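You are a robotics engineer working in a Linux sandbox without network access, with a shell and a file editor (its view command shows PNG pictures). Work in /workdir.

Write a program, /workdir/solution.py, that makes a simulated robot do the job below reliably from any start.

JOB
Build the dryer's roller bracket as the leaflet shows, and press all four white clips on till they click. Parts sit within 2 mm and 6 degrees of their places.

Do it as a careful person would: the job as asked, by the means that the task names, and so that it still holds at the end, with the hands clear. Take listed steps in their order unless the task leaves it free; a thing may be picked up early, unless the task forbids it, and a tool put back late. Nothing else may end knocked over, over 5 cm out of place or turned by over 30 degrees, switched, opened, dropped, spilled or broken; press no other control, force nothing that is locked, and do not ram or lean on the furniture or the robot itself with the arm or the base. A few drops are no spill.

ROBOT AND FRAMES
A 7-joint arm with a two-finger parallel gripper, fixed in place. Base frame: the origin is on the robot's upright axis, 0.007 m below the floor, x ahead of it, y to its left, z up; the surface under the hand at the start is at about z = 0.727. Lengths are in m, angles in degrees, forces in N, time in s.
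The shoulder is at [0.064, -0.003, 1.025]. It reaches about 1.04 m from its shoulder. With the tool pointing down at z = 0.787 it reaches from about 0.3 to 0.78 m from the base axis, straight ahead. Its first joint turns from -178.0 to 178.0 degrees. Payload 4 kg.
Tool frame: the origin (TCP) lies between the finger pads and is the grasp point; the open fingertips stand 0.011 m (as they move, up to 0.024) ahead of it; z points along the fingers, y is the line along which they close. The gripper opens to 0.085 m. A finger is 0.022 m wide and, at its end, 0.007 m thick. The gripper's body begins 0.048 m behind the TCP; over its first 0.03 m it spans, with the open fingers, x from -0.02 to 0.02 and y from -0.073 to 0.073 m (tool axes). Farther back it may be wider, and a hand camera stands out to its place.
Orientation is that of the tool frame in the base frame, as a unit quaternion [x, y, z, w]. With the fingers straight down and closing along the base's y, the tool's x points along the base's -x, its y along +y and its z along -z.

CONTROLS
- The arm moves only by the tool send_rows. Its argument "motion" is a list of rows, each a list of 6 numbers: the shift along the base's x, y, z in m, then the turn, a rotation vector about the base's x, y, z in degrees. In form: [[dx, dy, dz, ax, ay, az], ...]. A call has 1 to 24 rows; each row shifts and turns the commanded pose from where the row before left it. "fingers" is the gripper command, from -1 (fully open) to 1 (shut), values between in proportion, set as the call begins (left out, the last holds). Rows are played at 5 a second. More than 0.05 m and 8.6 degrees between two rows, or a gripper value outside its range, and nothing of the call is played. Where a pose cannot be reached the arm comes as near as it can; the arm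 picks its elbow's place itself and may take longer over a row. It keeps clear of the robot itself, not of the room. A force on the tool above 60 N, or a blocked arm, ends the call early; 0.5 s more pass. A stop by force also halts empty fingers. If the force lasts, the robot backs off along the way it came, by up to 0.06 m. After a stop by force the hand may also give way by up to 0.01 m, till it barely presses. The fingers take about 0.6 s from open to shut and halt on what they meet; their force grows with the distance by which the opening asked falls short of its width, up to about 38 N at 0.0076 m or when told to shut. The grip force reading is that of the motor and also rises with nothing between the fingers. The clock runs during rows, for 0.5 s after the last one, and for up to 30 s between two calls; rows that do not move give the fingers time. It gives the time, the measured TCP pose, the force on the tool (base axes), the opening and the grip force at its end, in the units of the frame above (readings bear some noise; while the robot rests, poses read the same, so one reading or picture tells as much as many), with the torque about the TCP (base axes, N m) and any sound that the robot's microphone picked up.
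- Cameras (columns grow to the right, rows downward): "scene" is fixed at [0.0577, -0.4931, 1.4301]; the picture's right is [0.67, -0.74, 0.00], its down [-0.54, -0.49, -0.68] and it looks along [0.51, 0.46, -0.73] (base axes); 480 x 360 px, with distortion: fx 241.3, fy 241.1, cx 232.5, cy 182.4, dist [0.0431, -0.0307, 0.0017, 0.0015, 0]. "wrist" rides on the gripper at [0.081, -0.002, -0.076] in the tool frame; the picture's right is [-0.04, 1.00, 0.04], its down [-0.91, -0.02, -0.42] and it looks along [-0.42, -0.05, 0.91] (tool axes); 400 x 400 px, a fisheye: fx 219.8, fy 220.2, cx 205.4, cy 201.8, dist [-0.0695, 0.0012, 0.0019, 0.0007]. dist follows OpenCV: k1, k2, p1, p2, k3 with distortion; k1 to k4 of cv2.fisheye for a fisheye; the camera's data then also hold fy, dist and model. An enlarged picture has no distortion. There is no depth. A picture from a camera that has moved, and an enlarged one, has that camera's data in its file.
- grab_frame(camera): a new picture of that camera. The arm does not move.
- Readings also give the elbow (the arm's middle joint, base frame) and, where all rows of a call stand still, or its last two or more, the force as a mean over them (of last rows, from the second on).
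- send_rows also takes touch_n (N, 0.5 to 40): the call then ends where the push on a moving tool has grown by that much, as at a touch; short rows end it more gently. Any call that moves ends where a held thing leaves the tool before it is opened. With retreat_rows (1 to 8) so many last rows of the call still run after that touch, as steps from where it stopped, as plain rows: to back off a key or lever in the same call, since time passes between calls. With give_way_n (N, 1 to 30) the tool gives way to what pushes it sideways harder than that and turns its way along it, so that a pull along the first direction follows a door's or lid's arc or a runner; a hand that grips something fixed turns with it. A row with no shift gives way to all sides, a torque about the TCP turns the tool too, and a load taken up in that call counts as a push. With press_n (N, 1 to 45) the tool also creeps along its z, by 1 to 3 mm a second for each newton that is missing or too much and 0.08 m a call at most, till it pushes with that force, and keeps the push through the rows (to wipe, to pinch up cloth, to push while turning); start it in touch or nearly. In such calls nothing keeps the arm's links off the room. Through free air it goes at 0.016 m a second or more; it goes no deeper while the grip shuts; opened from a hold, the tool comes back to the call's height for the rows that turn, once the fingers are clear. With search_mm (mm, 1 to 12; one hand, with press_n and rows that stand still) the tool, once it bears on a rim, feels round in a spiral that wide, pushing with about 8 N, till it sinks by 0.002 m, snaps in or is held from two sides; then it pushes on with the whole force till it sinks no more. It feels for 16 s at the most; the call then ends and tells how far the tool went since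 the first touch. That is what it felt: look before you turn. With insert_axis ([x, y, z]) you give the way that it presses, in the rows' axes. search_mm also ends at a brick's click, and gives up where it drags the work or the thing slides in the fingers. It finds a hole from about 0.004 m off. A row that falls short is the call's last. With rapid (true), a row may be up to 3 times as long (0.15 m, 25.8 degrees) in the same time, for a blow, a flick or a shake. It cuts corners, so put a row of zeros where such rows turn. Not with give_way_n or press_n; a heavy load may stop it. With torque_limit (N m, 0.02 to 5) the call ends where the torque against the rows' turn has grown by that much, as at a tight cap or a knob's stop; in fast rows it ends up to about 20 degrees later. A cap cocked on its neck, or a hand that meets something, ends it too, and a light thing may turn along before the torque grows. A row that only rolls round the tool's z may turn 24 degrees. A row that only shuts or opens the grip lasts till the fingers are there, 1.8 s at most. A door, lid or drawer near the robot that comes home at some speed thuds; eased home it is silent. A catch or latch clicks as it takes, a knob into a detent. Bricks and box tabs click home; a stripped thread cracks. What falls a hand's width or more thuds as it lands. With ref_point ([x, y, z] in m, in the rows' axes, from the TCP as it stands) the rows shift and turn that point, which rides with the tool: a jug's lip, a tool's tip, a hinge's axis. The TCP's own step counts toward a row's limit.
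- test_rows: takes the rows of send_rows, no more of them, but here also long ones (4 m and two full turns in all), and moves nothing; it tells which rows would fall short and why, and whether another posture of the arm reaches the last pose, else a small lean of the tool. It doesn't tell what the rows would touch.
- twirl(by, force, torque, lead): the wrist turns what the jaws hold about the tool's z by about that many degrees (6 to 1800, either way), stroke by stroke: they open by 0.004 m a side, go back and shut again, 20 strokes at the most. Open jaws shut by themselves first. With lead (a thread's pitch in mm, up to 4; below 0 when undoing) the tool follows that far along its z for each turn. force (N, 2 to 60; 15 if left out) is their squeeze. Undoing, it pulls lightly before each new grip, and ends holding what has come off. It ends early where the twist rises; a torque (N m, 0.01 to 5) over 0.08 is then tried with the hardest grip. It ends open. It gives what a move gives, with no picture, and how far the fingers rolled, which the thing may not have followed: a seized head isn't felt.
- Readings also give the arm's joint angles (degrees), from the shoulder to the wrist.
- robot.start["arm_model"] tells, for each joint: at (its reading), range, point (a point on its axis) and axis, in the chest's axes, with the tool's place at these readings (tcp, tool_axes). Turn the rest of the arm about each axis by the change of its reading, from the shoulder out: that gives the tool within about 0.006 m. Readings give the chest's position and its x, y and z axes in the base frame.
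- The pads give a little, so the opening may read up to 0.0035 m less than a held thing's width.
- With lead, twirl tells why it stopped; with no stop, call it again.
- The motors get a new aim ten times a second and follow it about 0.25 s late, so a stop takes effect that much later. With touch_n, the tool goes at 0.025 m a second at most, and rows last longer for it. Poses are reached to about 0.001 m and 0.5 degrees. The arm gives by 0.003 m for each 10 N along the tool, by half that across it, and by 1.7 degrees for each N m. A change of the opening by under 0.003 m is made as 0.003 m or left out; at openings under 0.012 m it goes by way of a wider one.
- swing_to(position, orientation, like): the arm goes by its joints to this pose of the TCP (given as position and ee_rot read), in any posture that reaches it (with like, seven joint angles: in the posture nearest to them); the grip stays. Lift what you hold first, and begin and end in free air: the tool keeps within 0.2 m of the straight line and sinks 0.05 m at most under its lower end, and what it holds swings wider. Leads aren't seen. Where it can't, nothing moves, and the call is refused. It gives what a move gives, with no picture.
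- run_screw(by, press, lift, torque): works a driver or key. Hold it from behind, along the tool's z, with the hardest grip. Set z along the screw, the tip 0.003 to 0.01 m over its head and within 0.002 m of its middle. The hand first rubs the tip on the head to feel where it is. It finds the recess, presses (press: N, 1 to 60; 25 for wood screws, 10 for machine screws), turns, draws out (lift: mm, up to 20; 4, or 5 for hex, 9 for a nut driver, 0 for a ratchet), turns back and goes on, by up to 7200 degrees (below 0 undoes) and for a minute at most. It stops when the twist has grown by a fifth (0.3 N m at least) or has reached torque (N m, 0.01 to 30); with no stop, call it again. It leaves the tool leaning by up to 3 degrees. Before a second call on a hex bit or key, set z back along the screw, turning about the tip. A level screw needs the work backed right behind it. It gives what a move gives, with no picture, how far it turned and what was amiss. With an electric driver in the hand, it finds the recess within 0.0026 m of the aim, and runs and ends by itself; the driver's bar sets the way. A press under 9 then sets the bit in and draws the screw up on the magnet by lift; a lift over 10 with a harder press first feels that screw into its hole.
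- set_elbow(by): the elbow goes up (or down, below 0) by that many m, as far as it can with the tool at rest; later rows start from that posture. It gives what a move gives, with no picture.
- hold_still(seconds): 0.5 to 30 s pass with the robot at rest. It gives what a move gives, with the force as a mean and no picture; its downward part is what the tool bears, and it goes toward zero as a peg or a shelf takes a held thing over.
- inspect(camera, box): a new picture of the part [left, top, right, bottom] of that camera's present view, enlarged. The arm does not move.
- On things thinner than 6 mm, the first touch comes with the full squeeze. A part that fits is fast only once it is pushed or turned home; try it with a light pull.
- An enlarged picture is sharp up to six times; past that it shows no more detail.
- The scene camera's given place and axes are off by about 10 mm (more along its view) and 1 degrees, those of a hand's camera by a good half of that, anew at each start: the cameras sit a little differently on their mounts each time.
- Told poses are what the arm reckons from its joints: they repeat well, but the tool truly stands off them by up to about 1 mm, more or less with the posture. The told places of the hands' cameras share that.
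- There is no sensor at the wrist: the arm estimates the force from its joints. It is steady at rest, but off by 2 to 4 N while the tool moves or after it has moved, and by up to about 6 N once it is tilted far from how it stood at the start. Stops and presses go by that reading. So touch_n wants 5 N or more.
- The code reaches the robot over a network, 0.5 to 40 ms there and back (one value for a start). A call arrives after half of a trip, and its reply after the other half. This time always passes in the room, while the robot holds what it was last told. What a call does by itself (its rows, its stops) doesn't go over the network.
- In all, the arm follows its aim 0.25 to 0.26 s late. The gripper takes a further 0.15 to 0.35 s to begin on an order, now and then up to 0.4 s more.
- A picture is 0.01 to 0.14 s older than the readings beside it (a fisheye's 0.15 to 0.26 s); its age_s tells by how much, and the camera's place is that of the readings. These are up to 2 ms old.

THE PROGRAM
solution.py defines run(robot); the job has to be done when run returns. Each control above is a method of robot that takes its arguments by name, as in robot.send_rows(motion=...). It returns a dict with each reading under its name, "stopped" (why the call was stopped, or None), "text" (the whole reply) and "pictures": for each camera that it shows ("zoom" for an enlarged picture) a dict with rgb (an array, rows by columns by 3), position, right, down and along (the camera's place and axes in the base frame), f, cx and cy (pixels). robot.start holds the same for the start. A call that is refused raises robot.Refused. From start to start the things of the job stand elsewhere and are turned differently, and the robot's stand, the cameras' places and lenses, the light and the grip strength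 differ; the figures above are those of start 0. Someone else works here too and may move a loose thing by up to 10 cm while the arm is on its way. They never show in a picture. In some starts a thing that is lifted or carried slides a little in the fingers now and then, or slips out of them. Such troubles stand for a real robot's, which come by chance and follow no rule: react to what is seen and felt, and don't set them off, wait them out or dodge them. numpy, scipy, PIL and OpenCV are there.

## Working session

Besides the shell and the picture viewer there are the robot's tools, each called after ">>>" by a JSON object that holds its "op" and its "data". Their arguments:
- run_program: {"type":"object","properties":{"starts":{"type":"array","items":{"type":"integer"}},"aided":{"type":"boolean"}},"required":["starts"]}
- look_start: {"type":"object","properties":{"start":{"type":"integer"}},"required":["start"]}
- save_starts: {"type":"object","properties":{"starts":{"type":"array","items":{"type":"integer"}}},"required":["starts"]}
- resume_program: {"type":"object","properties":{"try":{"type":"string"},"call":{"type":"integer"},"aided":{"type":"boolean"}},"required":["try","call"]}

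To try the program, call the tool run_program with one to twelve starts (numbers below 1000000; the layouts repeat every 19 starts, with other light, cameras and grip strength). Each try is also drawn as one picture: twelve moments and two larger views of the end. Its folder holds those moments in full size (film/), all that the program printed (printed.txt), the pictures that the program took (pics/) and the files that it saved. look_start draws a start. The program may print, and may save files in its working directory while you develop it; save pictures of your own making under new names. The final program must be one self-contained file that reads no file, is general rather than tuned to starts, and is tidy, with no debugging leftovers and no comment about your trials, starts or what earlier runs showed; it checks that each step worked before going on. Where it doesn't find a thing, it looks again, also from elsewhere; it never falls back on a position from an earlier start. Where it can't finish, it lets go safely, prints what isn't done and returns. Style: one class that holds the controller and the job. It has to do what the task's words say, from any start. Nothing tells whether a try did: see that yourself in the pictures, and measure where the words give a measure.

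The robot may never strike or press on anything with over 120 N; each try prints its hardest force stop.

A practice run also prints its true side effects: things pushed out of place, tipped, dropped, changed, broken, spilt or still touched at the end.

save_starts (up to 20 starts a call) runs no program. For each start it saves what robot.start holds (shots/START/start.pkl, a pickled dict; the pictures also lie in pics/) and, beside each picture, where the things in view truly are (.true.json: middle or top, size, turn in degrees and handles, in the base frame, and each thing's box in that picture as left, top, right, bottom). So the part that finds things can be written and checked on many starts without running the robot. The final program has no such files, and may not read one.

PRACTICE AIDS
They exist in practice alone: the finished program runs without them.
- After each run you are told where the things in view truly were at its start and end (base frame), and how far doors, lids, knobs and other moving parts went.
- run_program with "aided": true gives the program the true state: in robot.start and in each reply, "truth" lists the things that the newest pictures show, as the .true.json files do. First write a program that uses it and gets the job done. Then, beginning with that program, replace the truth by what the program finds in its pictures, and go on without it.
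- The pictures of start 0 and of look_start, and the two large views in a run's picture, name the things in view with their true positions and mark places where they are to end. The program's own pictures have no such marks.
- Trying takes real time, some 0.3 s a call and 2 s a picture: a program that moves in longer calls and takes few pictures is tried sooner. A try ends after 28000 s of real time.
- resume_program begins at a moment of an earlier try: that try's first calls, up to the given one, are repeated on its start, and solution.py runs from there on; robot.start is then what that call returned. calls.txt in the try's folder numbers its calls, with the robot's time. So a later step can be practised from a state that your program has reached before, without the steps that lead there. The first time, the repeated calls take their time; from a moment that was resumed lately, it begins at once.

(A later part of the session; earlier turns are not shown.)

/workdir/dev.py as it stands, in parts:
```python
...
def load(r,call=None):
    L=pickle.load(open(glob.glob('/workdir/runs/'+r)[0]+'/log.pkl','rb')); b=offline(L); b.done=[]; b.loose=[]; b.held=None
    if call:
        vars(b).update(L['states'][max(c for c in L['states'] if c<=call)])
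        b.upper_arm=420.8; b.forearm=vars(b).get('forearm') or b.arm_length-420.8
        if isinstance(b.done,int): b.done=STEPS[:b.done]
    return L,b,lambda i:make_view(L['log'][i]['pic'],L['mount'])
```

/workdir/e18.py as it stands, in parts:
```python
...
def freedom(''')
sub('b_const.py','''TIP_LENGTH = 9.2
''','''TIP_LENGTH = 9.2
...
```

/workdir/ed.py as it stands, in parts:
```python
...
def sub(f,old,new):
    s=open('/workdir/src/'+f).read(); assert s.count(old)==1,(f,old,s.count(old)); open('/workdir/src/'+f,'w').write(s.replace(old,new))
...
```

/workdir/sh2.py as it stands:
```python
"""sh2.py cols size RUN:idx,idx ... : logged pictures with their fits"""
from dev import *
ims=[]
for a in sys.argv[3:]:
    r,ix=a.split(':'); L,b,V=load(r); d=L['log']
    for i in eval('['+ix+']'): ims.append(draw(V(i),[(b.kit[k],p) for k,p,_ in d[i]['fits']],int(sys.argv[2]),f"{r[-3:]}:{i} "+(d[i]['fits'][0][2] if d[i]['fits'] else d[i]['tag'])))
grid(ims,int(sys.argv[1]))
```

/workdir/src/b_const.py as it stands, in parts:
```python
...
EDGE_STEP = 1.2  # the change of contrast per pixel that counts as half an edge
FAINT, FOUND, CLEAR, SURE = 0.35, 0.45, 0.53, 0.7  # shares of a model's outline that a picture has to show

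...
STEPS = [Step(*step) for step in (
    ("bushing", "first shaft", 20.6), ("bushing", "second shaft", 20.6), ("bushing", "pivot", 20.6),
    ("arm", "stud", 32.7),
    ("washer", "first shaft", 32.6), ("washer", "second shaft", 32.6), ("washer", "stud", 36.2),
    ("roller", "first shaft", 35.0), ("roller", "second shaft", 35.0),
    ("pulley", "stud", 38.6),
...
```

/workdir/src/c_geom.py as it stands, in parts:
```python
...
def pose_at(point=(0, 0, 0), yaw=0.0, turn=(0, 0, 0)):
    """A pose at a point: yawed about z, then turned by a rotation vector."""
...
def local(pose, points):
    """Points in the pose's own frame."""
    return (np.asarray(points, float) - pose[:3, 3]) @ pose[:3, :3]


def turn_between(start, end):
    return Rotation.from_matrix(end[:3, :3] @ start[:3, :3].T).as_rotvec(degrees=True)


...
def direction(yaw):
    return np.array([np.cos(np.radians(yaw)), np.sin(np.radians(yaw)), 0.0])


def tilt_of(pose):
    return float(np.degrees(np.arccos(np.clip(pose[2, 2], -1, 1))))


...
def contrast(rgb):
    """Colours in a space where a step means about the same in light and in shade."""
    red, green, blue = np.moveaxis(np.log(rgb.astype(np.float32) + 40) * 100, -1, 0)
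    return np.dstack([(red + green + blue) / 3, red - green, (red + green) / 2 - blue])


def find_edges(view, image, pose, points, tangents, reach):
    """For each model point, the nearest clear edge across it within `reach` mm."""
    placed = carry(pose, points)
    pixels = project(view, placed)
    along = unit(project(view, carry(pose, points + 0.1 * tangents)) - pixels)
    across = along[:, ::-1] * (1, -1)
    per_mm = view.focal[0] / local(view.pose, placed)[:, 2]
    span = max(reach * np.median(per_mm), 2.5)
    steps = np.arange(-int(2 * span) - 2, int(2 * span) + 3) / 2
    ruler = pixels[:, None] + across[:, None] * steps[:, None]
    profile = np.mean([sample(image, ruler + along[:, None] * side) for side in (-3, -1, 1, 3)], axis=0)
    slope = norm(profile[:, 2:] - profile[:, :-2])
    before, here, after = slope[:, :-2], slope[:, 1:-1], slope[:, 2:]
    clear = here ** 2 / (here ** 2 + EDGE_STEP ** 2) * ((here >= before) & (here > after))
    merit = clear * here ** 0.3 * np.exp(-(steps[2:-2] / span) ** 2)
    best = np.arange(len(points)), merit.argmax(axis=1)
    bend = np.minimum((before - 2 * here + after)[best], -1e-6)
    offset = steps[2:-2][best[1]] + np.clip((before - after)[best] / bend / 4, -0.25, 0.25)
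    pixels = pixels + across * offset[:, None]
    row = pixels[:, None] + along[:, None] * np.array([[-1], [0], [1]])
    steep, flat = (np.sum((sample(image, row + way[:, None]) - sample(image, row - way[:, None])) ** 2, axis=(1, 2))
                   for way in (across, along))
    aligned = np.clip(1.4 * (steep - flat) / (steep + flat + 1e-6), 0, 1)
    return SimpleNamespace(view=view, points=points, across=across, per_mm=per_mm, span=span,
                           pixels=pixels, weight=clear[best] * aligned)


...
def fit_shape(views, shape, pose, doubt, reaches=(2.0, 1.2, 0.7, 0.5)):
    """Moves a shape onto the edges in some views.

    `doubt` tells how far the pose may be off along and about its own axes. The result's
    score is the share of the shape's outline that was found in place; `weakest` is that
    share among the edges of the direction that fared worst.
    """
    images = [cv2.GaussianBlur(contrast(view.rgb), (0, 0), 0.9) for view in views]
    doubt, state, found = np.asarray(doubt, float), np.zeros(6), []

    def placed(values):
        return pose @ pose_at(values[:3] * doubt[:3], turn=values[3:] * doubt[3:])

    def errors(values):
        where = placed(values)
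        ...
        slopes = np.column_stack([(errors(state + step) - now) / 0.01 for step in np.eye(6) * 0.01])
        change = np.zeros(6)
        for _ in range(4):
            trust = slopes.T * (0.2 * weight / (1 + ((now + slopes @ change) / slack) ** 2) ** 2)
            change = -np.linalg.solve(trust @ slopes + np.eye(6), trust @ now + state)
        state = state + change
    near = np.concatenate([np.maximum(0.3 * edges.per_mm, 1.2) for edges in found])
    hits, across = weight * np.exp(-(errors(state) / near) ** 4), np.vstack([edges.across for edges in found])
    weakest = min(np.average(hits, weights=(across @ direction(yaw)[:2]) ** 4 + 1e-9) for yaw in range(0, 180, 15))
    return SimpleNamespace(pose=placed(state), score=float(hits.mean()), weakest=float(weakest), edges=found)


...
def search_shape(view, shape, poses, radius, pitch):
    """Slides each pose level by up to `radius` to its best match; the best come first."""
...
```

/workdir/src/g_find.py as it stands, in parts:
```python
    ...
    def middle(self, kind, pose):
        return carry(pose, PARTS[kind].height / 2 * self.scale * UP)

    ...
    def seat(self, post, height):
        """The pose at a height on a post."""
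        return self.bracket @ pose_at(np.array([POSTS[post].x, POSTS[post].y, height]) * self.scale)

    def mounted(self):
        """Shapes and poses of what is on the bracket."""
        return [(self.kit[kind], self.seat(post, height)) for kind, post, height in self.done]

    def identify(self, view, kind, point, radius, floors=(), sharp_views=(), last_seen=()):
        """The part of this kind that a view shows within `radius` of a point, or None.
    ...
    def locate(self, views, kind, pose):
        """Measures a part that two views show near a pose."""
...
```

```bash
cd /workdir; grep -v ==== runs/041_start216/log.txt | cut -c1-130 | sed -n 4,20p; awk '$1>=49 && $1<=84' runs/041_start216/moves.txt | sed "s/{'fingers': \(.\{4\}\)[^}]*}/f\1/; s/the commanded pose.*//" | tr -s ' ' | cut -c1-200
```

```text
[48 82s p20] loose a72 w95 p94 w91 w91 w89 r89 b89 r88 b83 w82 c73 b72 c70 c70 c70
[48 82s p20] checkpoint 48
[50 115s p21] examine bushing 0.95 [654.83 545.22 726.9 ] tilt 0.12
[52 118s p22] hover bushing 0.05 [ 0.05 -0.14  2.49] miss 0.27
[56 121s p25] zoom bushing 0.91 [728.04 591.09 727.58] tilt 0.81
[56 121s p25] found bushing 0.91 [728.04 591.09 727.58] tilt 0.81
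[56 121s p25] candidates 0.91
[58 126s p26] examine bushing 0.96 [728.58 591.26 727.16] tilt 0.06
[68 140s p27] hover bushing 0.94 [-0.05  0.   -0.37] miss 0.10
[68 140s p27] plan 918.03 0.0 gap 8 lean 26.0 slack -15.98
[76 155s p28] examine bushing 0.96 [728.3  590.82 727.5 ] tilt 2.41
[86 166s p29] hover bushing 0.87 [ 0.03  0.   -2.2 ] miss 0.88
[86 166s p29] plan 2128.05 0.0 gap 8 lean 26.0 slack -15.55
[94 182s p30] examine bushing 0.95 [728.31 591.1  727.5 ] tilt 0.11
[104 196s p31] hover bushing 0.94 [ 0.01 -0.03  1.12] miss 0.08
[104 196s p31] plan 936.95 0.0 gap 8 lean 26.0 slack -15.76
[112 210s p32] examine bushing 0.96 [728.34 591.18 727.6 ] tilt 0.08
49 travel<examine<approach 10 [-137.67 -3.53 -103.43] [606.9 505.9 851.2] F [-1.4, -0.4, 0.0] op 85.3 0.1 [ 43 65 -4 33 7 72 -16] 
51 travel<hover<approach 10 [ 45.73 36.69 -61.98] f0.15 [652.4 543.1 789.2] F [-2.4, -2.1, -0.1] op 35.6 0.1 [40 71 -8 36 8 54 0] 
53 travel<look_down<look_for 11 [-16.97 -28.46 170.69] f-1.0 [635.4 513.9 959.1] F [-1.1, -1.3, -1.0] op 85.3 0.0 [39 52 -8 46 7 57 -3] 
57 travel<examine<approach 10 [ 79.74 52.63 -107.83] [715.2 566.4 851.9] F [-2.0, -1.1, -0.6] op 85.3 0.0 [39 72 -7 25 7 54 -1] 
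59 travel<hover<approach 8 [ 9.15 20.29 -62.37] f0.15 [718.5 575.7 851.8] F [-2.2, -2.2, -1.1] op 35.6 0.1 [40 81 -6 3 4 68 3] ['out of reach, approached as far as the arm can: row 1 (row 1: joint 4 a
60 stand_clear<travel<hover 5 [-31.2 -27.28 105.7 ] [687. 548.5 957.3] F [-0.5, -2.2, -0.7] op 35.6 0.1 [40 62 -5 27 4 63 2] 
61 swing<travel<hover<approach< 0 [0 0 0] [675. 544.3 957.7] F [-0.7, -0.8, -1.9] op 35.6 0.0 [ 44 62 15 26 -17 67 8] 
62 swing<travel<hover<approach 3 [0. 0. 0.] [675.3 543.9 957.4] F [-0.7, -0.9, -1.4] op 35.6 0.0 [ 44 62 15 26 -17 67 8] 
63 travel<hover<approach 11 [ 49.03 43.15 -167.95] f0.15 [702.6 567.6 895.2] F [-0.6, 0.0, -0.3] op 35.6 0.1 [ 41 77 20 2 -22 74 5] ['out of reach, approached as far as the arm can: row 3 (row 3: join
64 stand_clear<travel<hover 4 [-26.19 -23.13 62.3 ] [676.5 544.9 958.1] F [-2.0, -1.1, -0.3] op 35.6 0.0 [ 44 62 19 26 -21 67 10] 
65 swing<travel<hover<approach< 0 [0 0 0] [675.3 544.3 957.3] F [-2.2, -0.9, 0.0] op 35.6 0.1 [ 45 62 19 27 -21 67 10] 
66 swing<travel<hover<approach 3 [0. 0. 0.] [675.4 544. 957.2] F [-2.2, -1.1, -0.2] op 35.6 0.2 [ 45 62 19 27 -21 67 10] 
67 travel<hover<approach 11 [ 48.93 43.05 -167.75] f0.15 [701.9 567.6 895.8] F [-0.9, -0.6, -1.1] op 35.6 0.0 [ 41 77 24 2 -25 75 5] ['out of reach, approached as far as the arm can: row 3 (row 3: joi
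69 take<_t<mount_part 5 [ 22.42 19.4 -122.72] {'touch_n': 10} [710. 574.3 843.6] F [-1.8, -1.8, -0.6] op 35.6 0.1 [ 41 81 34 2 -36 71 5] ['out of reach, approached as far as the arm can: row 2 (row 2:
70 settle<take<_t 4 [ 0. 0. -18.] {'touch_n': 8} [709.6 574.1 825.9] F [-0.4, 0.3, -0.8] op 35.6 0.0 [ 43 80 34 9 -37 66 8] 
71 withdraw<take<_t 6 [ 0. 0. 96.81] [708.2 572.5 873.9] F [-0.2, -3.0, -0.3] op 35.6 0.1 [ 42 79 40 2 -42 73 5] ['out of reach, approached as far as the arm can: row 3 (row 3: joint 4 at its end (1 i
72 stand_clear<travel<examine 5 [-48.69 -43.02 105.61] [658.5 529.6 980.6] F [-1.2, -2.2, -1.2] op 35.6 0.0 [ 51 57 39 38 -40 66 18] 
73 swing<travel<examine<approac 0 [0 0 0] [697.5 551.3 957.7] F [-0.4, -0.9, -1.2] op 35.6 0.1 [ 44 63 17 25 -18 63 6] 
74 swing<travel<examine<approac 3 [0. 0. 0.] [697.4 551.2 957.7] F [-0.5, -1.1, -1.6] op 35.6 0.1 [ 44 63 17 25 -18 63 6] 
75 travel<examine<approach 9 [ 18.33 15.9 -105.92] [715.8 566.8 851.6] F [0.2, -0.2, -0.4] op 35.6 0.0 [ 44 71 16 27 -18 52 6] 
77 travel<hover<approach 9 [ 8.6 20.74 -61.75] f0.15 [718. 572.6 851.1] F [-1.4, -0.8, -0.6] op 35.6 0.0 [ 43 76 17 13 -18 62 4] ['out of reach, approached as far as the arm can: row 1 (row 1: the arm
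78 stand_clear<travel<hover 5 [-27.41 -23.85 106.4 ] [690.3 549.4 958.7] F [-1.3, 0.0, -1.7] op 35.6 0.0 [ 44 63 16 25 -16 64 6] 
79 swing<travel<hover<approach< 0 [0 0 0] [667.8 537.7 958.4] F [-0.4, -1.1, 0.4] op 35.6 0.1 [ 44 62 16 25 -16 70 8] 
80 swing<travel<hover<approach 3 [0. 0. 0.] [667.7 537.8 957.4] F [-0.5, -1.0, 0.5] op 35.6 0.0 [ 44 62 16 25 -16 70 8] 
81 travel<hover<approach 11 [ 56.66 49.95 -167.42] f0.15 [690.8 557.8 911.6] F [-1.2, -0.8, -0.7] op 35.6 0.0 [ 42 76 19 2 -19 78 4] ['out of reach, approached as far as the arm can: row 2 (row 2: joi
82 stand_clear<travel<hover 3 [-24.07 -21.29 45.9 ] [666.3 536.8 958.6] F [-1.1, -1.5, -0.5] op 35.6 0.1 [ 45 61 18 27 -18 69 9] 
83 swing<travel<hover<approach< 0 [0 0 0] [666.8 537.1 957.7] F [-0.7, -1.8, -0.7] op 35.6 0.0 [ 45 62 18 26 -18 69 9] 
84 swing<travel<hover<approach 3 [0. 0. 0.] [666.8 537.2 957.8] F [-0.8, -1.8, -0.9] op 35.6 0.1 [ 45 62 18 26 -18 69 9] 
```

```bash
cd /workdir && grep -E '^\[(4[5-9]|5|6[0-4])[0-9]+ ' runs/041_start256/log.txt | grep -E '^\[[0-9]{3} ' | grep -v -e turned -e press -e ==== -e candid | cut -c1-120 | head -60
```

```text
[452 785s p143] seated washer 0.92 [-0.51 -0.25  0.08] miss 0.04
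[452 785s p143] checkpoint 452
[454 788s p144] examine clip 0.59 [ 244.34 -625.91  740.31] tilt 1.53
[456 793s p145] hover clip 0.56 [ 0.04 -0.31 -1.2 ] miss 0.33
[456 793s p145] plan 0.17 0.0 gap 8 lean 0.0 slack 80.06
[459 798s p145] closed 0.06 38.0 [ 0.22 -0.39  0.64] [2.3, -0.9, 0.9]
[464 805s p145] TESTDROP clip 0 [ 241.3 -628.2  818. ]
[469 810s p147] zoom clip 0.58 [ 244.33 -626.4   742.43] tilt 2.06
[480 810s p158] found clip 0.58 [ 244.33 -626.4   742.43] tilt 2.06
[482 853s p159] examine clip 0.56 [ 244.02 -626.81  741.2 ] tilt 2.45
[484 858s p160] hover clip 0.51 [-0.1  -0.31 -2.06] miss 0.26
[484 858s p160] plan 0.21 0.0 gap 8 lean 0.0 slack 79.39
[487 863s p160] closed 0.06 34.6 [ 0.02 -0.04 -0.1 ] [0.9, 0.1, 0.5]
[493 872s p162] post first shaft 0.82 [-0.18  0.45  0.07] miss 0.16
[495 874s p163] held clip 0.68 [ 0.06 -0.65 -0.  ] [-0.  -0.   0.4]
[495 874s p163] free clip 0.68 [-0.33 -0.62 -0.42] [-0.2  0.6  0.6]
[498 882s p163] feel 1.0 [-0.38  0.02  0.47] [1.5, -0.2, 0.4]
[499 883s p163] lowered True [-0.48  0.02  0.3 ] [1.6, 0.9, -0.1]
[505 890s p165] seated clip 0.38 [-0.34  0.01  1.2 ] miss 0.22
[507 893s p166] examine clip NONE
[507 893s p166] HUNG clip NONE
[521 900s p179] found clip NONE
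[523 942s p180] examine clip 0.59 [ 611.72 -278.41  740.31] tilt 1.62
[525 948s p181] hover clip 0.58 [-0.04 -0.25 -0.97] miss 0.26
[525 948s p181] plan 0.32 0.0 gap 8 lean 0.0 slack 115.64
[528 952s p181] closed 0.06 35.0 [-0.01 -0.01  0.02] [2.4, -0.9, 0.7]
[534 960s p183] post first shaft 0.25 [-0.84 -1.32  2.62] miss 2.50
[538 965s p185] post first shaft 0.27 [ 0.01 -0.12 -0.2 ] miss 0.34
[558 992s p195] bracket [ 472.97 -515.28  731.87] -122.87 [0.26 0.44 0.26 0.44 0.22 0.4 ]
[562 1005s p197] post first shaft 0.18 [-0.2   0.08  6.96] miss 0.92
[566 1010s p199] post first shaft 0.21 [0.26 1.36 4.33] miss 0.27
[586 1037s p209] bracket [ 473.   -514.96  731.87] -122.89 [0.28 0.45 0.19 0.18 0.27 0.45]
[590 1049s p211] post first shaft 0.36 [ 0.02 -1.06  0.22] miss 0.16
[592 1052s p212] held clip 0.66 [ 0.58 -0.18 -0.  ] [ 0.   0.  -0.6]
[592 1052s p212] free clip 0.67 [ 0.4  -0.17 -0.19] [ 0.4  0.4 -0.7]
[596 1061s p212] feel 1.0 [ 0.22 -0.58  2.37] [1.7, 0.7, 4.2]
[597 1066s p212] feel 2.0 [-0.38 -0.08  2.37] [1.6, 1.3, 6.5]
[602 1072s p214] post first shaft 0.18 [ 2.22 -1.58  1.05] miss 8.84
[606 1077s p216] post first shaft 0.35 [-0.24  0.18 -0.08] miss 0.20
[630 1109s p226] bracket [ 472.9  -515.14  731.9 ] -122.92 [0.28 0.46 0.24 0.43 0.27 0.45]
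[645 1122s p239] found clip NONE
[647 1162s p240] examine clip 0.55 [ 150.08 -623.14  741.8 ] tilt 6.36
[649 1167s p241] hover clip 0.51 [-0.05  0.25 -2.37] miss 0.23
[649 1167s p241] plan 0.41 0.0 gap 8 lean 0.0 slack 104.28
```

```bash
cd /workdir; python3 sh2.py 3 400 041_start256:164,165,166,144,145,163; grep -h 'seated clip' runs/02[12]_start256/log.txt | cut -c1-80 | head -8; grep -h 'seated clip' runs/02[12]_*/log.txt runs/036*/log.txt | awk '{print $6}' | sort -n | head -12 | tr '\n' ' '; sed -n '/^def contrast/,/^def /p' src/c_geom.py; sed -n '/^def triangulate/,$p' src/c_geom.py
```

```text
0.58 0.65 0.67 0.68 0.7 0.74 0.74 0.74 0.75 0.75 0.75 0.75 def contrast(rgb):
    """Colours in a space where a step means about the same in light and in shade."""
    red, green, blue = np.moveaxis(np.log(rgb.astype(np.float32) + 40) * 100, -1, 0)
    return np.dstack([(red + green + blue) / 3, red - green, (red + green) / 2 - blue])


def find_edges(view, image, pose, points, tangents, reach):
def triangulate(views, shape, poses, anchor):
    """Slides a shape onto each view by itself, then puts its `anchor` where the sight lines meet."""
    fits = [fit_shape([view], shape, pose, (2, 2, 0.1, 0, 0, 0), (0.8, 0.5, 0.4)) for view, pose in zip(views, poses)]
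    points = [carry(fit.pose, anchor) for fit in fits]
    rays = [unit(point - view.pose[:3, 3]) for view, point in zip(views, points)]
    across = [np.eye(3) - 0.999 * np.outer(ray, ray) for ray in rays]
    meeting = np.linalg.solve(sum(across), sum(matrix @ point for matrix, point in zip(across, points)))
    return SimpleNamespace(pose=shifted(fits[0].pose, meeting - points[0]), score=min(fit.score for fit in fits),
                           miss=float(2 * norm(across[0] @ (meeting - points[0]))))
```

View /workdir/v/m.png

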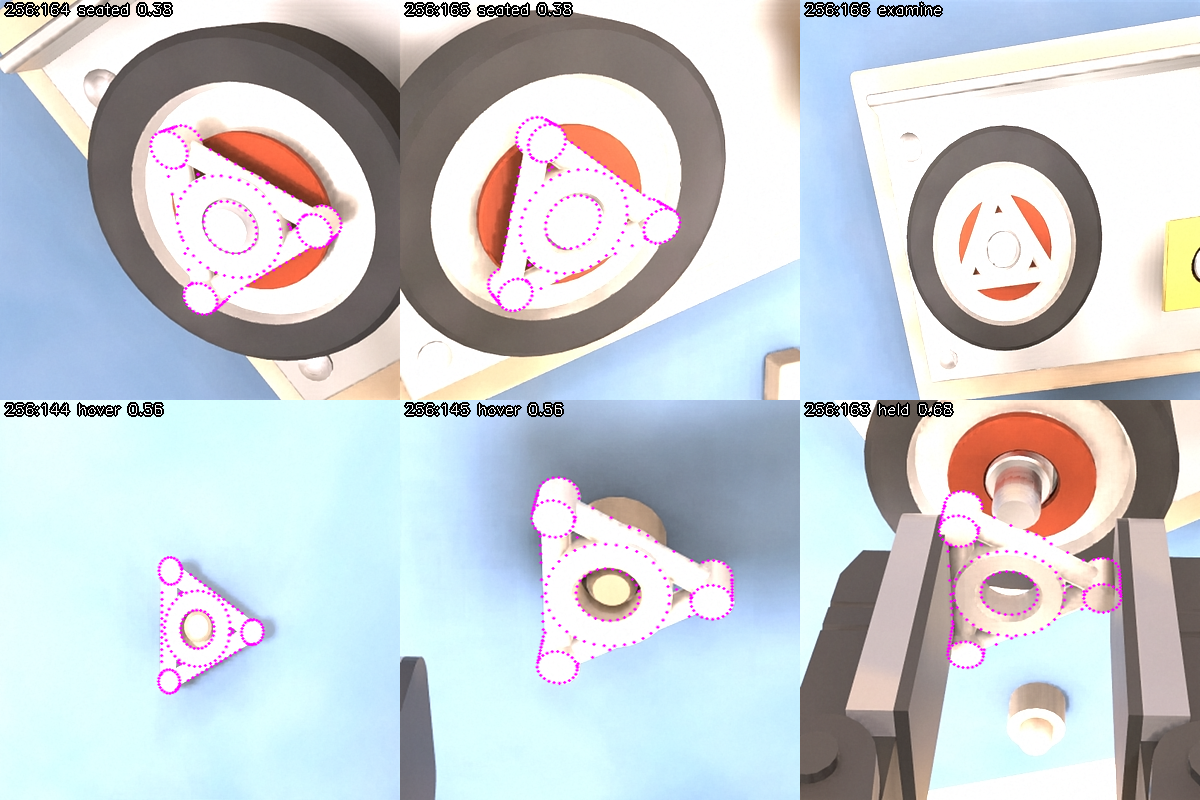

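```bash
cd /workdir && cat > e20.py <<'EOF'
from ed import *
sub('c_geom.py','''    return SimpleNamespace(view=view, points=points, across=across, per_mm=per_mm, span=span,
                           pixels=pixels, weight=clear[best] * aligned)''','''    return SimpleNamespace(view=view, points=points, across=across, per_mm=per_mm, span=span, pixels=pixels,
                           weight=clear[best] * aligned, burnt_out=profile[..., 0].min(axis=1) > GLARE)''')
sub('c_geom.py','''    weakest = min(np.average(hits, weights=(across @ direction(yaw)[:2]) ** 4 + 1e-9) for yaw in range(0, 180, 15))
    return SimpleNamespace(pose=placed(state), score=float(hits.mean()), weakest=float(weakest), edges=found)''','''    shown = 1 - 0.85 * np.concatenate([edges.burnt_out for edges in found])
    score = np.average(hits, weights=shown)
    weakest = min(np.average(hits, weights=shown * (across @ direction(yaw)[:2]) ** 4 + 1e-9)
                  for yaw in range(0, 180, 15))
    return SimpleNamespace(pose=placed(state), score=float(score), weakest=float(weakest), edges=found)''')
sub('c_geom.py','''    share among the edges of the direction that fared worst.
''','''    share among the edges of the direction that fared worst. Edges in glare hardly count.
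''')
sub('b_const.py','''FAINT, FOUND''','''GLARE = 566.5  # the brightness, in the measure of contrast, from which on a picture is burnt out
FAINT, FOUND''')
EOF
python3 e20.py; cat > t9.py <<'EOF'
exec(open("dev.py").read())
L,b,V=load('041_start256',452); step=STEPS[12]; seat=b.seat(step.post,step.height)
v=V(166); print(v.rgb[150:153,300:303].reshape(-1,3).T, contrast(v.rgb)[140:170,290:320,0].min())
def seated(i,j):
    views=[V(i),V(j)]
    for v in views: v.screens+=b.mounted()+[(b.kit[step.post],b.bracket)]
    turns=[seat@pose_at(yaw=y) for y in range(-60,60,6)]
    f=b.locate(views,'clip',search_shape(views[0],b.kit['clip'],turns,2,.3)[0].pose); print(i,round(f.score,2),(f.pose-seat)[:3,3],turn_between(seat,f.pose))
seated(164,165); seated(142,143)
for i in (166,144,159,240):
    p0=seat if i==166 else L['log'][i]['fits'][0][1]
    p=b.identify(V(i),'clip',b.middle('clip',p0),20,[p0[2,3]],last_seen=[p0]); print(i,p and (round(p.score,2),round(p.weakest,2),(p.pose-p0)[:3,3],tilt_of(p.pose)))
for i in list(range(167,180))+list(range(227,240)):
    v=V(i)
    if L['log'][i]['tag']=='look_down': continue
    ray=v.pose[:3,:3]@np.r_[(200-v.centre)/v.focal,1]; pt=v.pose[:3,3]+ray*(b.level+17-v.pose[2,3])/ray[2]
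    p=b.identify(v,'clip',pt,17)
    if p: print(i,round(p.score,2),round(p.weakest,2),local(b.bracket,p.pose[:3,3])/b.scale,round(tilt_of(p.pose)),v.centre)
import json
rows=[]
for f in glob.glob('shots/*/start.pkl'):
    g=pickle.load(open(f,'rb'))['pictures']['wrist']['rgb']; g=np.asarray(g)[60:260,80:320].astype(float)
    lap=cv2.Laplacian(g.mean(2),cv2.CV_64F); rows.append((int(f.split('/')[1]),np.percentile(g.mean(2),50),np.mean(g.min(2)>248),np.median(abs(lap)),np.percentile(abs(lap),99.5)/g.mean()))
for k,n in ((1,'bright'),(2,'burnt'),(3,'noise'),(4,'sharp')):
    r=sorted(rows,key=lambda r:r[k]); print(n,[(x[0],round(float(x[k]),2)) for x in r[:5]+r[-7:]])
EOF
python3 t9.py
```

```text
[[254 255 254 255 255 254 255 255 255]
 [253 254 253 255 254 254 255 255 255]
 [254 255 254 255 255 254 255 255 255]] 567.6754
164 0.62 [0.17 0.67 1.29] [ 0.    0.   -0.17]
142 0.0 [-0. -0.  0.] [  0.   0. -60.]
166 (0.52, 0.45, array([0.26, 0.42, 1.71]), 0.8756837121054737)
144 (0.72, 0.72, array([0.22, 0.19, 0.91]), 1.3493197848274905)
159 (0.67, 0.64, array([0.21, 0.14, 1.42]), 1.1324188469004168)
240 (0.64, 0.62, array([0.11, 0.03, 1.05]), 0.2463182784870307)
171 0.55 0.47 [-122.97   -0.22   64.16] 1 [151.3 593. ]
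bright [(18, 101.67), (231, 114.33), (5000, 123.0), (208, 124.67), (222, 126.0), (211, 210.0), (252, 211.0), (6, 216.0), (216, 219.67), (243, 223.0), (23, 228.67), (256, 241.0)]
burnt [(219, 0.0), (3, 0.0), (245, 0.0), (212, 0.0), (243, 0.0), (6, 0.0), (47, 0.0), (236, 0.0), (32, 0.01), (211, 0.01), (23, 0.03), (256, 0.36)]
noise [(256, 1.67), (223, 1.67), (239, 1.67), (4, 1.67), (207, 2.0), (225, 5.0), (217, 5.0), (208, 5.0), (41, 5.0), (1000, 5.0), (8, 5.33), (1, 5.33)]
sharp [(258, 0.18), (244, 0.19), (14, 0.21), (226, 0.22), (211, 0.22), (1, 0.69), (208, 0.72), (219, 0.78), (5, 0.8), (202, 0.8), (0, 0.82), (100, 0.82)]
```

```bash
cd /workdir && grep -E '^\[(58[3-9]|59|[6-8])[0-9]* ' runs/041_start239/log.txt | grep -E '^\[[0-9]{3} ' | grep -v -e turned -e press -e ==== -e candid -e zoom | cut -c1-110 | tail -52
```

```text
[603 1047s p187] loose b64 b51 b50
[620 1078s p203] found clip NONE
[639 1133s p221] found clip NONE
[658 1190s p239] found clip NONE
[674 1247s p254] found clip 0.74 [722.    -3.63 789.38] tilt 4.99
[676 1293s p255] examine clip 0.8 [722.6   -3.45 789.97] tilt 7.8
[678 1296s p256] hover clip 0.79 [ 0.07 -0.09  0.77] miss 0.27
[678 1296s p256] plan 6.42 0.0 gap 8 lean 0.0 slack 113.05
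[681 1300s p256] closed -0.2 35.7 [-0.22 -0.13  0.31] [0.1, 0.9, 0.0]
[686 1306s p256] TESTDROP clip 0 [715.1   3.2 827.4]
[692 1312s p259] found clip 0.72 [705.04  11.46 752.37] tilt 2.07
[694 1322s p260] examine clip 0.76 [705.24  11.58 754.27] tilt 1.87
[696 1326s p261] hover clip 0.75 [0.03 0.11 0.33] miss 0.10
[696 1326s p261] DRAG clip [-0.   0.  26.3] 5 [-12.5   21.65   0.  ]
[705 1341s p263] found clip 0.72 [696.26  29.7  753.49] tilt 1.25
[707 1348s p264] examine clip 0.75 [696.34  30.16 754.33] tilt 1.45
[709 1352s p265] hover clip 0.74 [ 0.05 -0.    0.58] miss 0.25
[709 1352s p265] plan 22.75 22.37 gap 3 lean 0.0 slack 94.59
[714 1360s p266] examine clip 0.74 [696.14  30.02 754.19] tilt 1.12
[716 1364s p267] hover clip 0.73 [ 0.05 -0.06  0.08] miss 0.26
[716 1364s p267] DRAG clip [-6.24 26.81 25.5 ] 0 [ 15.   -25.98   0.  ]
[725 1378s p269] found clip 0.74 [701.15  14.93 753.25] tilt 1.24
[727 1384s p270] examine clip 0.78 [701.15  15.34 753.86] tilt 1.77
[729 1389s p271] hover clip 0.74 [0.02 0.1  1.1 ] miss 0.11
[729 1389s p271] DRAG clip [-6.33 26.97 25.5 ] 0 [ 15.   -25.98   0.  ]
[738 1404s p273] found clip 0.76 [708.09  -1.57 753.04] tilt 3.15
[740 1411s p274] examine clip 0.78 [708.33  -0.93 753.97] tilt 1.65
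[742 1415s p275] hover clip 0.67 [-0.04  0.04  1.12] miss 0.11
[742 1415s p275] DRAG clip [-7.65 13.25 26.3 ] 5 [-4.34 24.62  0.  ]
[751 1431s p277] found clip 0.73 [704.98  19.7  753.66] tilt 1.07
[753 1438s p278] examine clip 0.77 [705.06  20.18 754.17] tilt 1.64
[755 1442s p279] hover clip 0.74 [0.01 0.01 1.56] miss 0.25
[757 1446s p280] hover clip 0.75 [-0.01 -0.07 -0.48] miss 0.39
[757 1446s p280] plan 38.23 34.07 gap 3 lean 15.0 slack 172.07
[761 1453s p281] examine clip 0.76 [704.83  19.94 754.34] tilt 1.61
[763 1457s p282] hover clip 0.75 [0.03 0.05 0.3 ] miss 0.17
[763 1457s p282] plan 35.58 30.72 gap 3 lean 15.0 slack 172.38
[766 1462s p282] closed -10.43 0.4 [ 0.54 -0.91  2.72] [-0.9, -0.7, 4.6]
[771 1470s p283] examine clip 0.73 [709.43  16.8  754.13] tilt 1.81
[773 1476s p284] hover clip 0.71 [0.14 0.05 0.1 ] miss 0.08
[773 1476s p284] DRAG clip [-0.  -0.  26.3] 5 [-12.5   21.65   0.  ]
[782 1490s p286] found clip 0.7 [699.64  34.71 753.89] tilt 1.66
[784 1496s p287] examine clip 0.75 [699.38  35.31 754.12] tilt 0.51
[786 1499s p288] hover clip 0.74 [-0.05 -0.16  0.32] miss 0.34
[786 1499s p288] plan 3.96 1.9 gap 5 lean 10.0 slack 144.3
[789 1504s p288] closed -0.13 35.5 [-0.12  0.22  0.59] [0.6, 0.4, 2.6]
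[795 1511s p290] post stud 0.82 [-0.88  0.92  0.85] miss 0.12
[797 1513s p291] held clip 0.69 [ 0.25  0.08 -0.  ] [-0.   0.   2.2]
[797 1513s p291] free clip 0.71 [ 0.22 -0.01 -0.12] [-1.1 -0.4  2.5]
[806 1523s p293] seated clip 0.25 [-1.36  0.44 -0.89] miss 0.01
[808 1526s p294] examine clip 0.72 [702.03 113.8  797.9 ] tilt 40.99
[808 1526s p294] HUNG clip 0.72 [-0.21  0.29  5.35] [  57.6   17.5 -160.7]
```

```bash
cd /workdir; awk '($1>=708 && $1<=711) || ($1>=758 && $1<=759) || ($1>=764 && $1<=766) || ($1>=798 && $1<=801)' runs/041_start239/moves.txt | sed "s/{'fingers': \(.\{4\}\)[^}]*}/f\1/; s/the commanded pose.*//" | tr -s ' ' | cut -c1-230; python3 sh2.py 3 380 041_start239:265,280,291,294,239,254
```

```text
708 travel<hover<approach 10 [ 85.31 8.5 -41.21] f0.26 [696.5 27.3 804.9] F [-1.2, 0.7, 0.0] op 31.6 0.0 [ 5 58 4 58 -2 65 7] 
710 take<_t<mount_part 2 [ 0.04 -0.55 -15.49] {'touch_n': 10} [696.5 26.9 789.8] F [-1.1, 0.5, 0.6] op 31.6 0.1 [ 4 58 3 59 -3 62 8] 
711 settle<take<_t 4 [ 0. 0. -12.] {'touch_n': 8} [696.9 26.8 788.8] F [-0.5, 0.5, 1.3] op 31.6 0.1 [ 4 58 3 59 -3 62 8] ["stopped in row 3: the force on the tool changed by as much as was asked; 
758 take<_t<mount_part 2 [ -0.01 -0.12 -19.45] {'touch_n': 10} [699.9 16.4 807.6] F [-1.3, 0.3, 0.9] op 31.6 0.0 [ 0 48 0 80 -4 36 12] ["stopped in row 1: the force on the tool changed by as much as was asked; 
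759 withdraw<take<_t 4 [ 0. 0. 40.44] [699.9 15.4 848. ] F [-0.1, -1.1, -2.2] op 31.6 0.0 [ 0 45 0 78 -4 42 11] 
764 take<_t<mount_part 2 [ 0.04 -0.52 -18.8 ] {'touch_n': 10} [699.4 15.4 790.8] F [-0.8, 0.1, 0.1] op 31.6 0.1 [ 0 50 -1 81 -3 34 11] 
765 settle<take<_t 4 [ 0. 0. -12.] {'touch_n': 8} [699.6 15.2 779.3] F [-0.9, -0.2, 3.2] op 31.6 0.0 [ 0 51 -1 81 -3 33 11] 
766 close_on<_c<take<_t 4 [0. 0. 0.] f0.63 [700.5 14.9 781.9] F [-0.9, -0.7, 4.6] op 14.9 0.4 [ 0 51 -1 81 -3 33 11] 
798 lower<put_on<_dropping 2 [-0.26 -0.24 -8.59] [702.2 108.2 831.3] F [-0.7, 0.6, 0.1] op 25.2 35.9 [ 0 53 -14 65 5 55 40] 
799 settle<lower<put_on 3 [ 0. 0. -3.87] {'touch_n': 8} [702.5 107.8 826.7] F [-2.0, 1.3, -0.9] op 25.2 35.4 [ 0 54 -14 66 5 54 40] 
800 settle<lower<put_on 4 [-0.16 -0.02 0.14] [702.3 108.8 828.2] F [-1.0, 0.4, 2.5] op 15.2 1.0 [ 0 53 -14 66 5 54 40] ['stopped in row 3: the held thing left the tool; 
801 withdraw<put_on<_dropping 2 [ 0. 0. 19.38] [702.1 108.6 847.2] F [0.2, -0.6, -0.1] op 15.2 0.1 [ 0 52 -14 64 5 57 39] 
```

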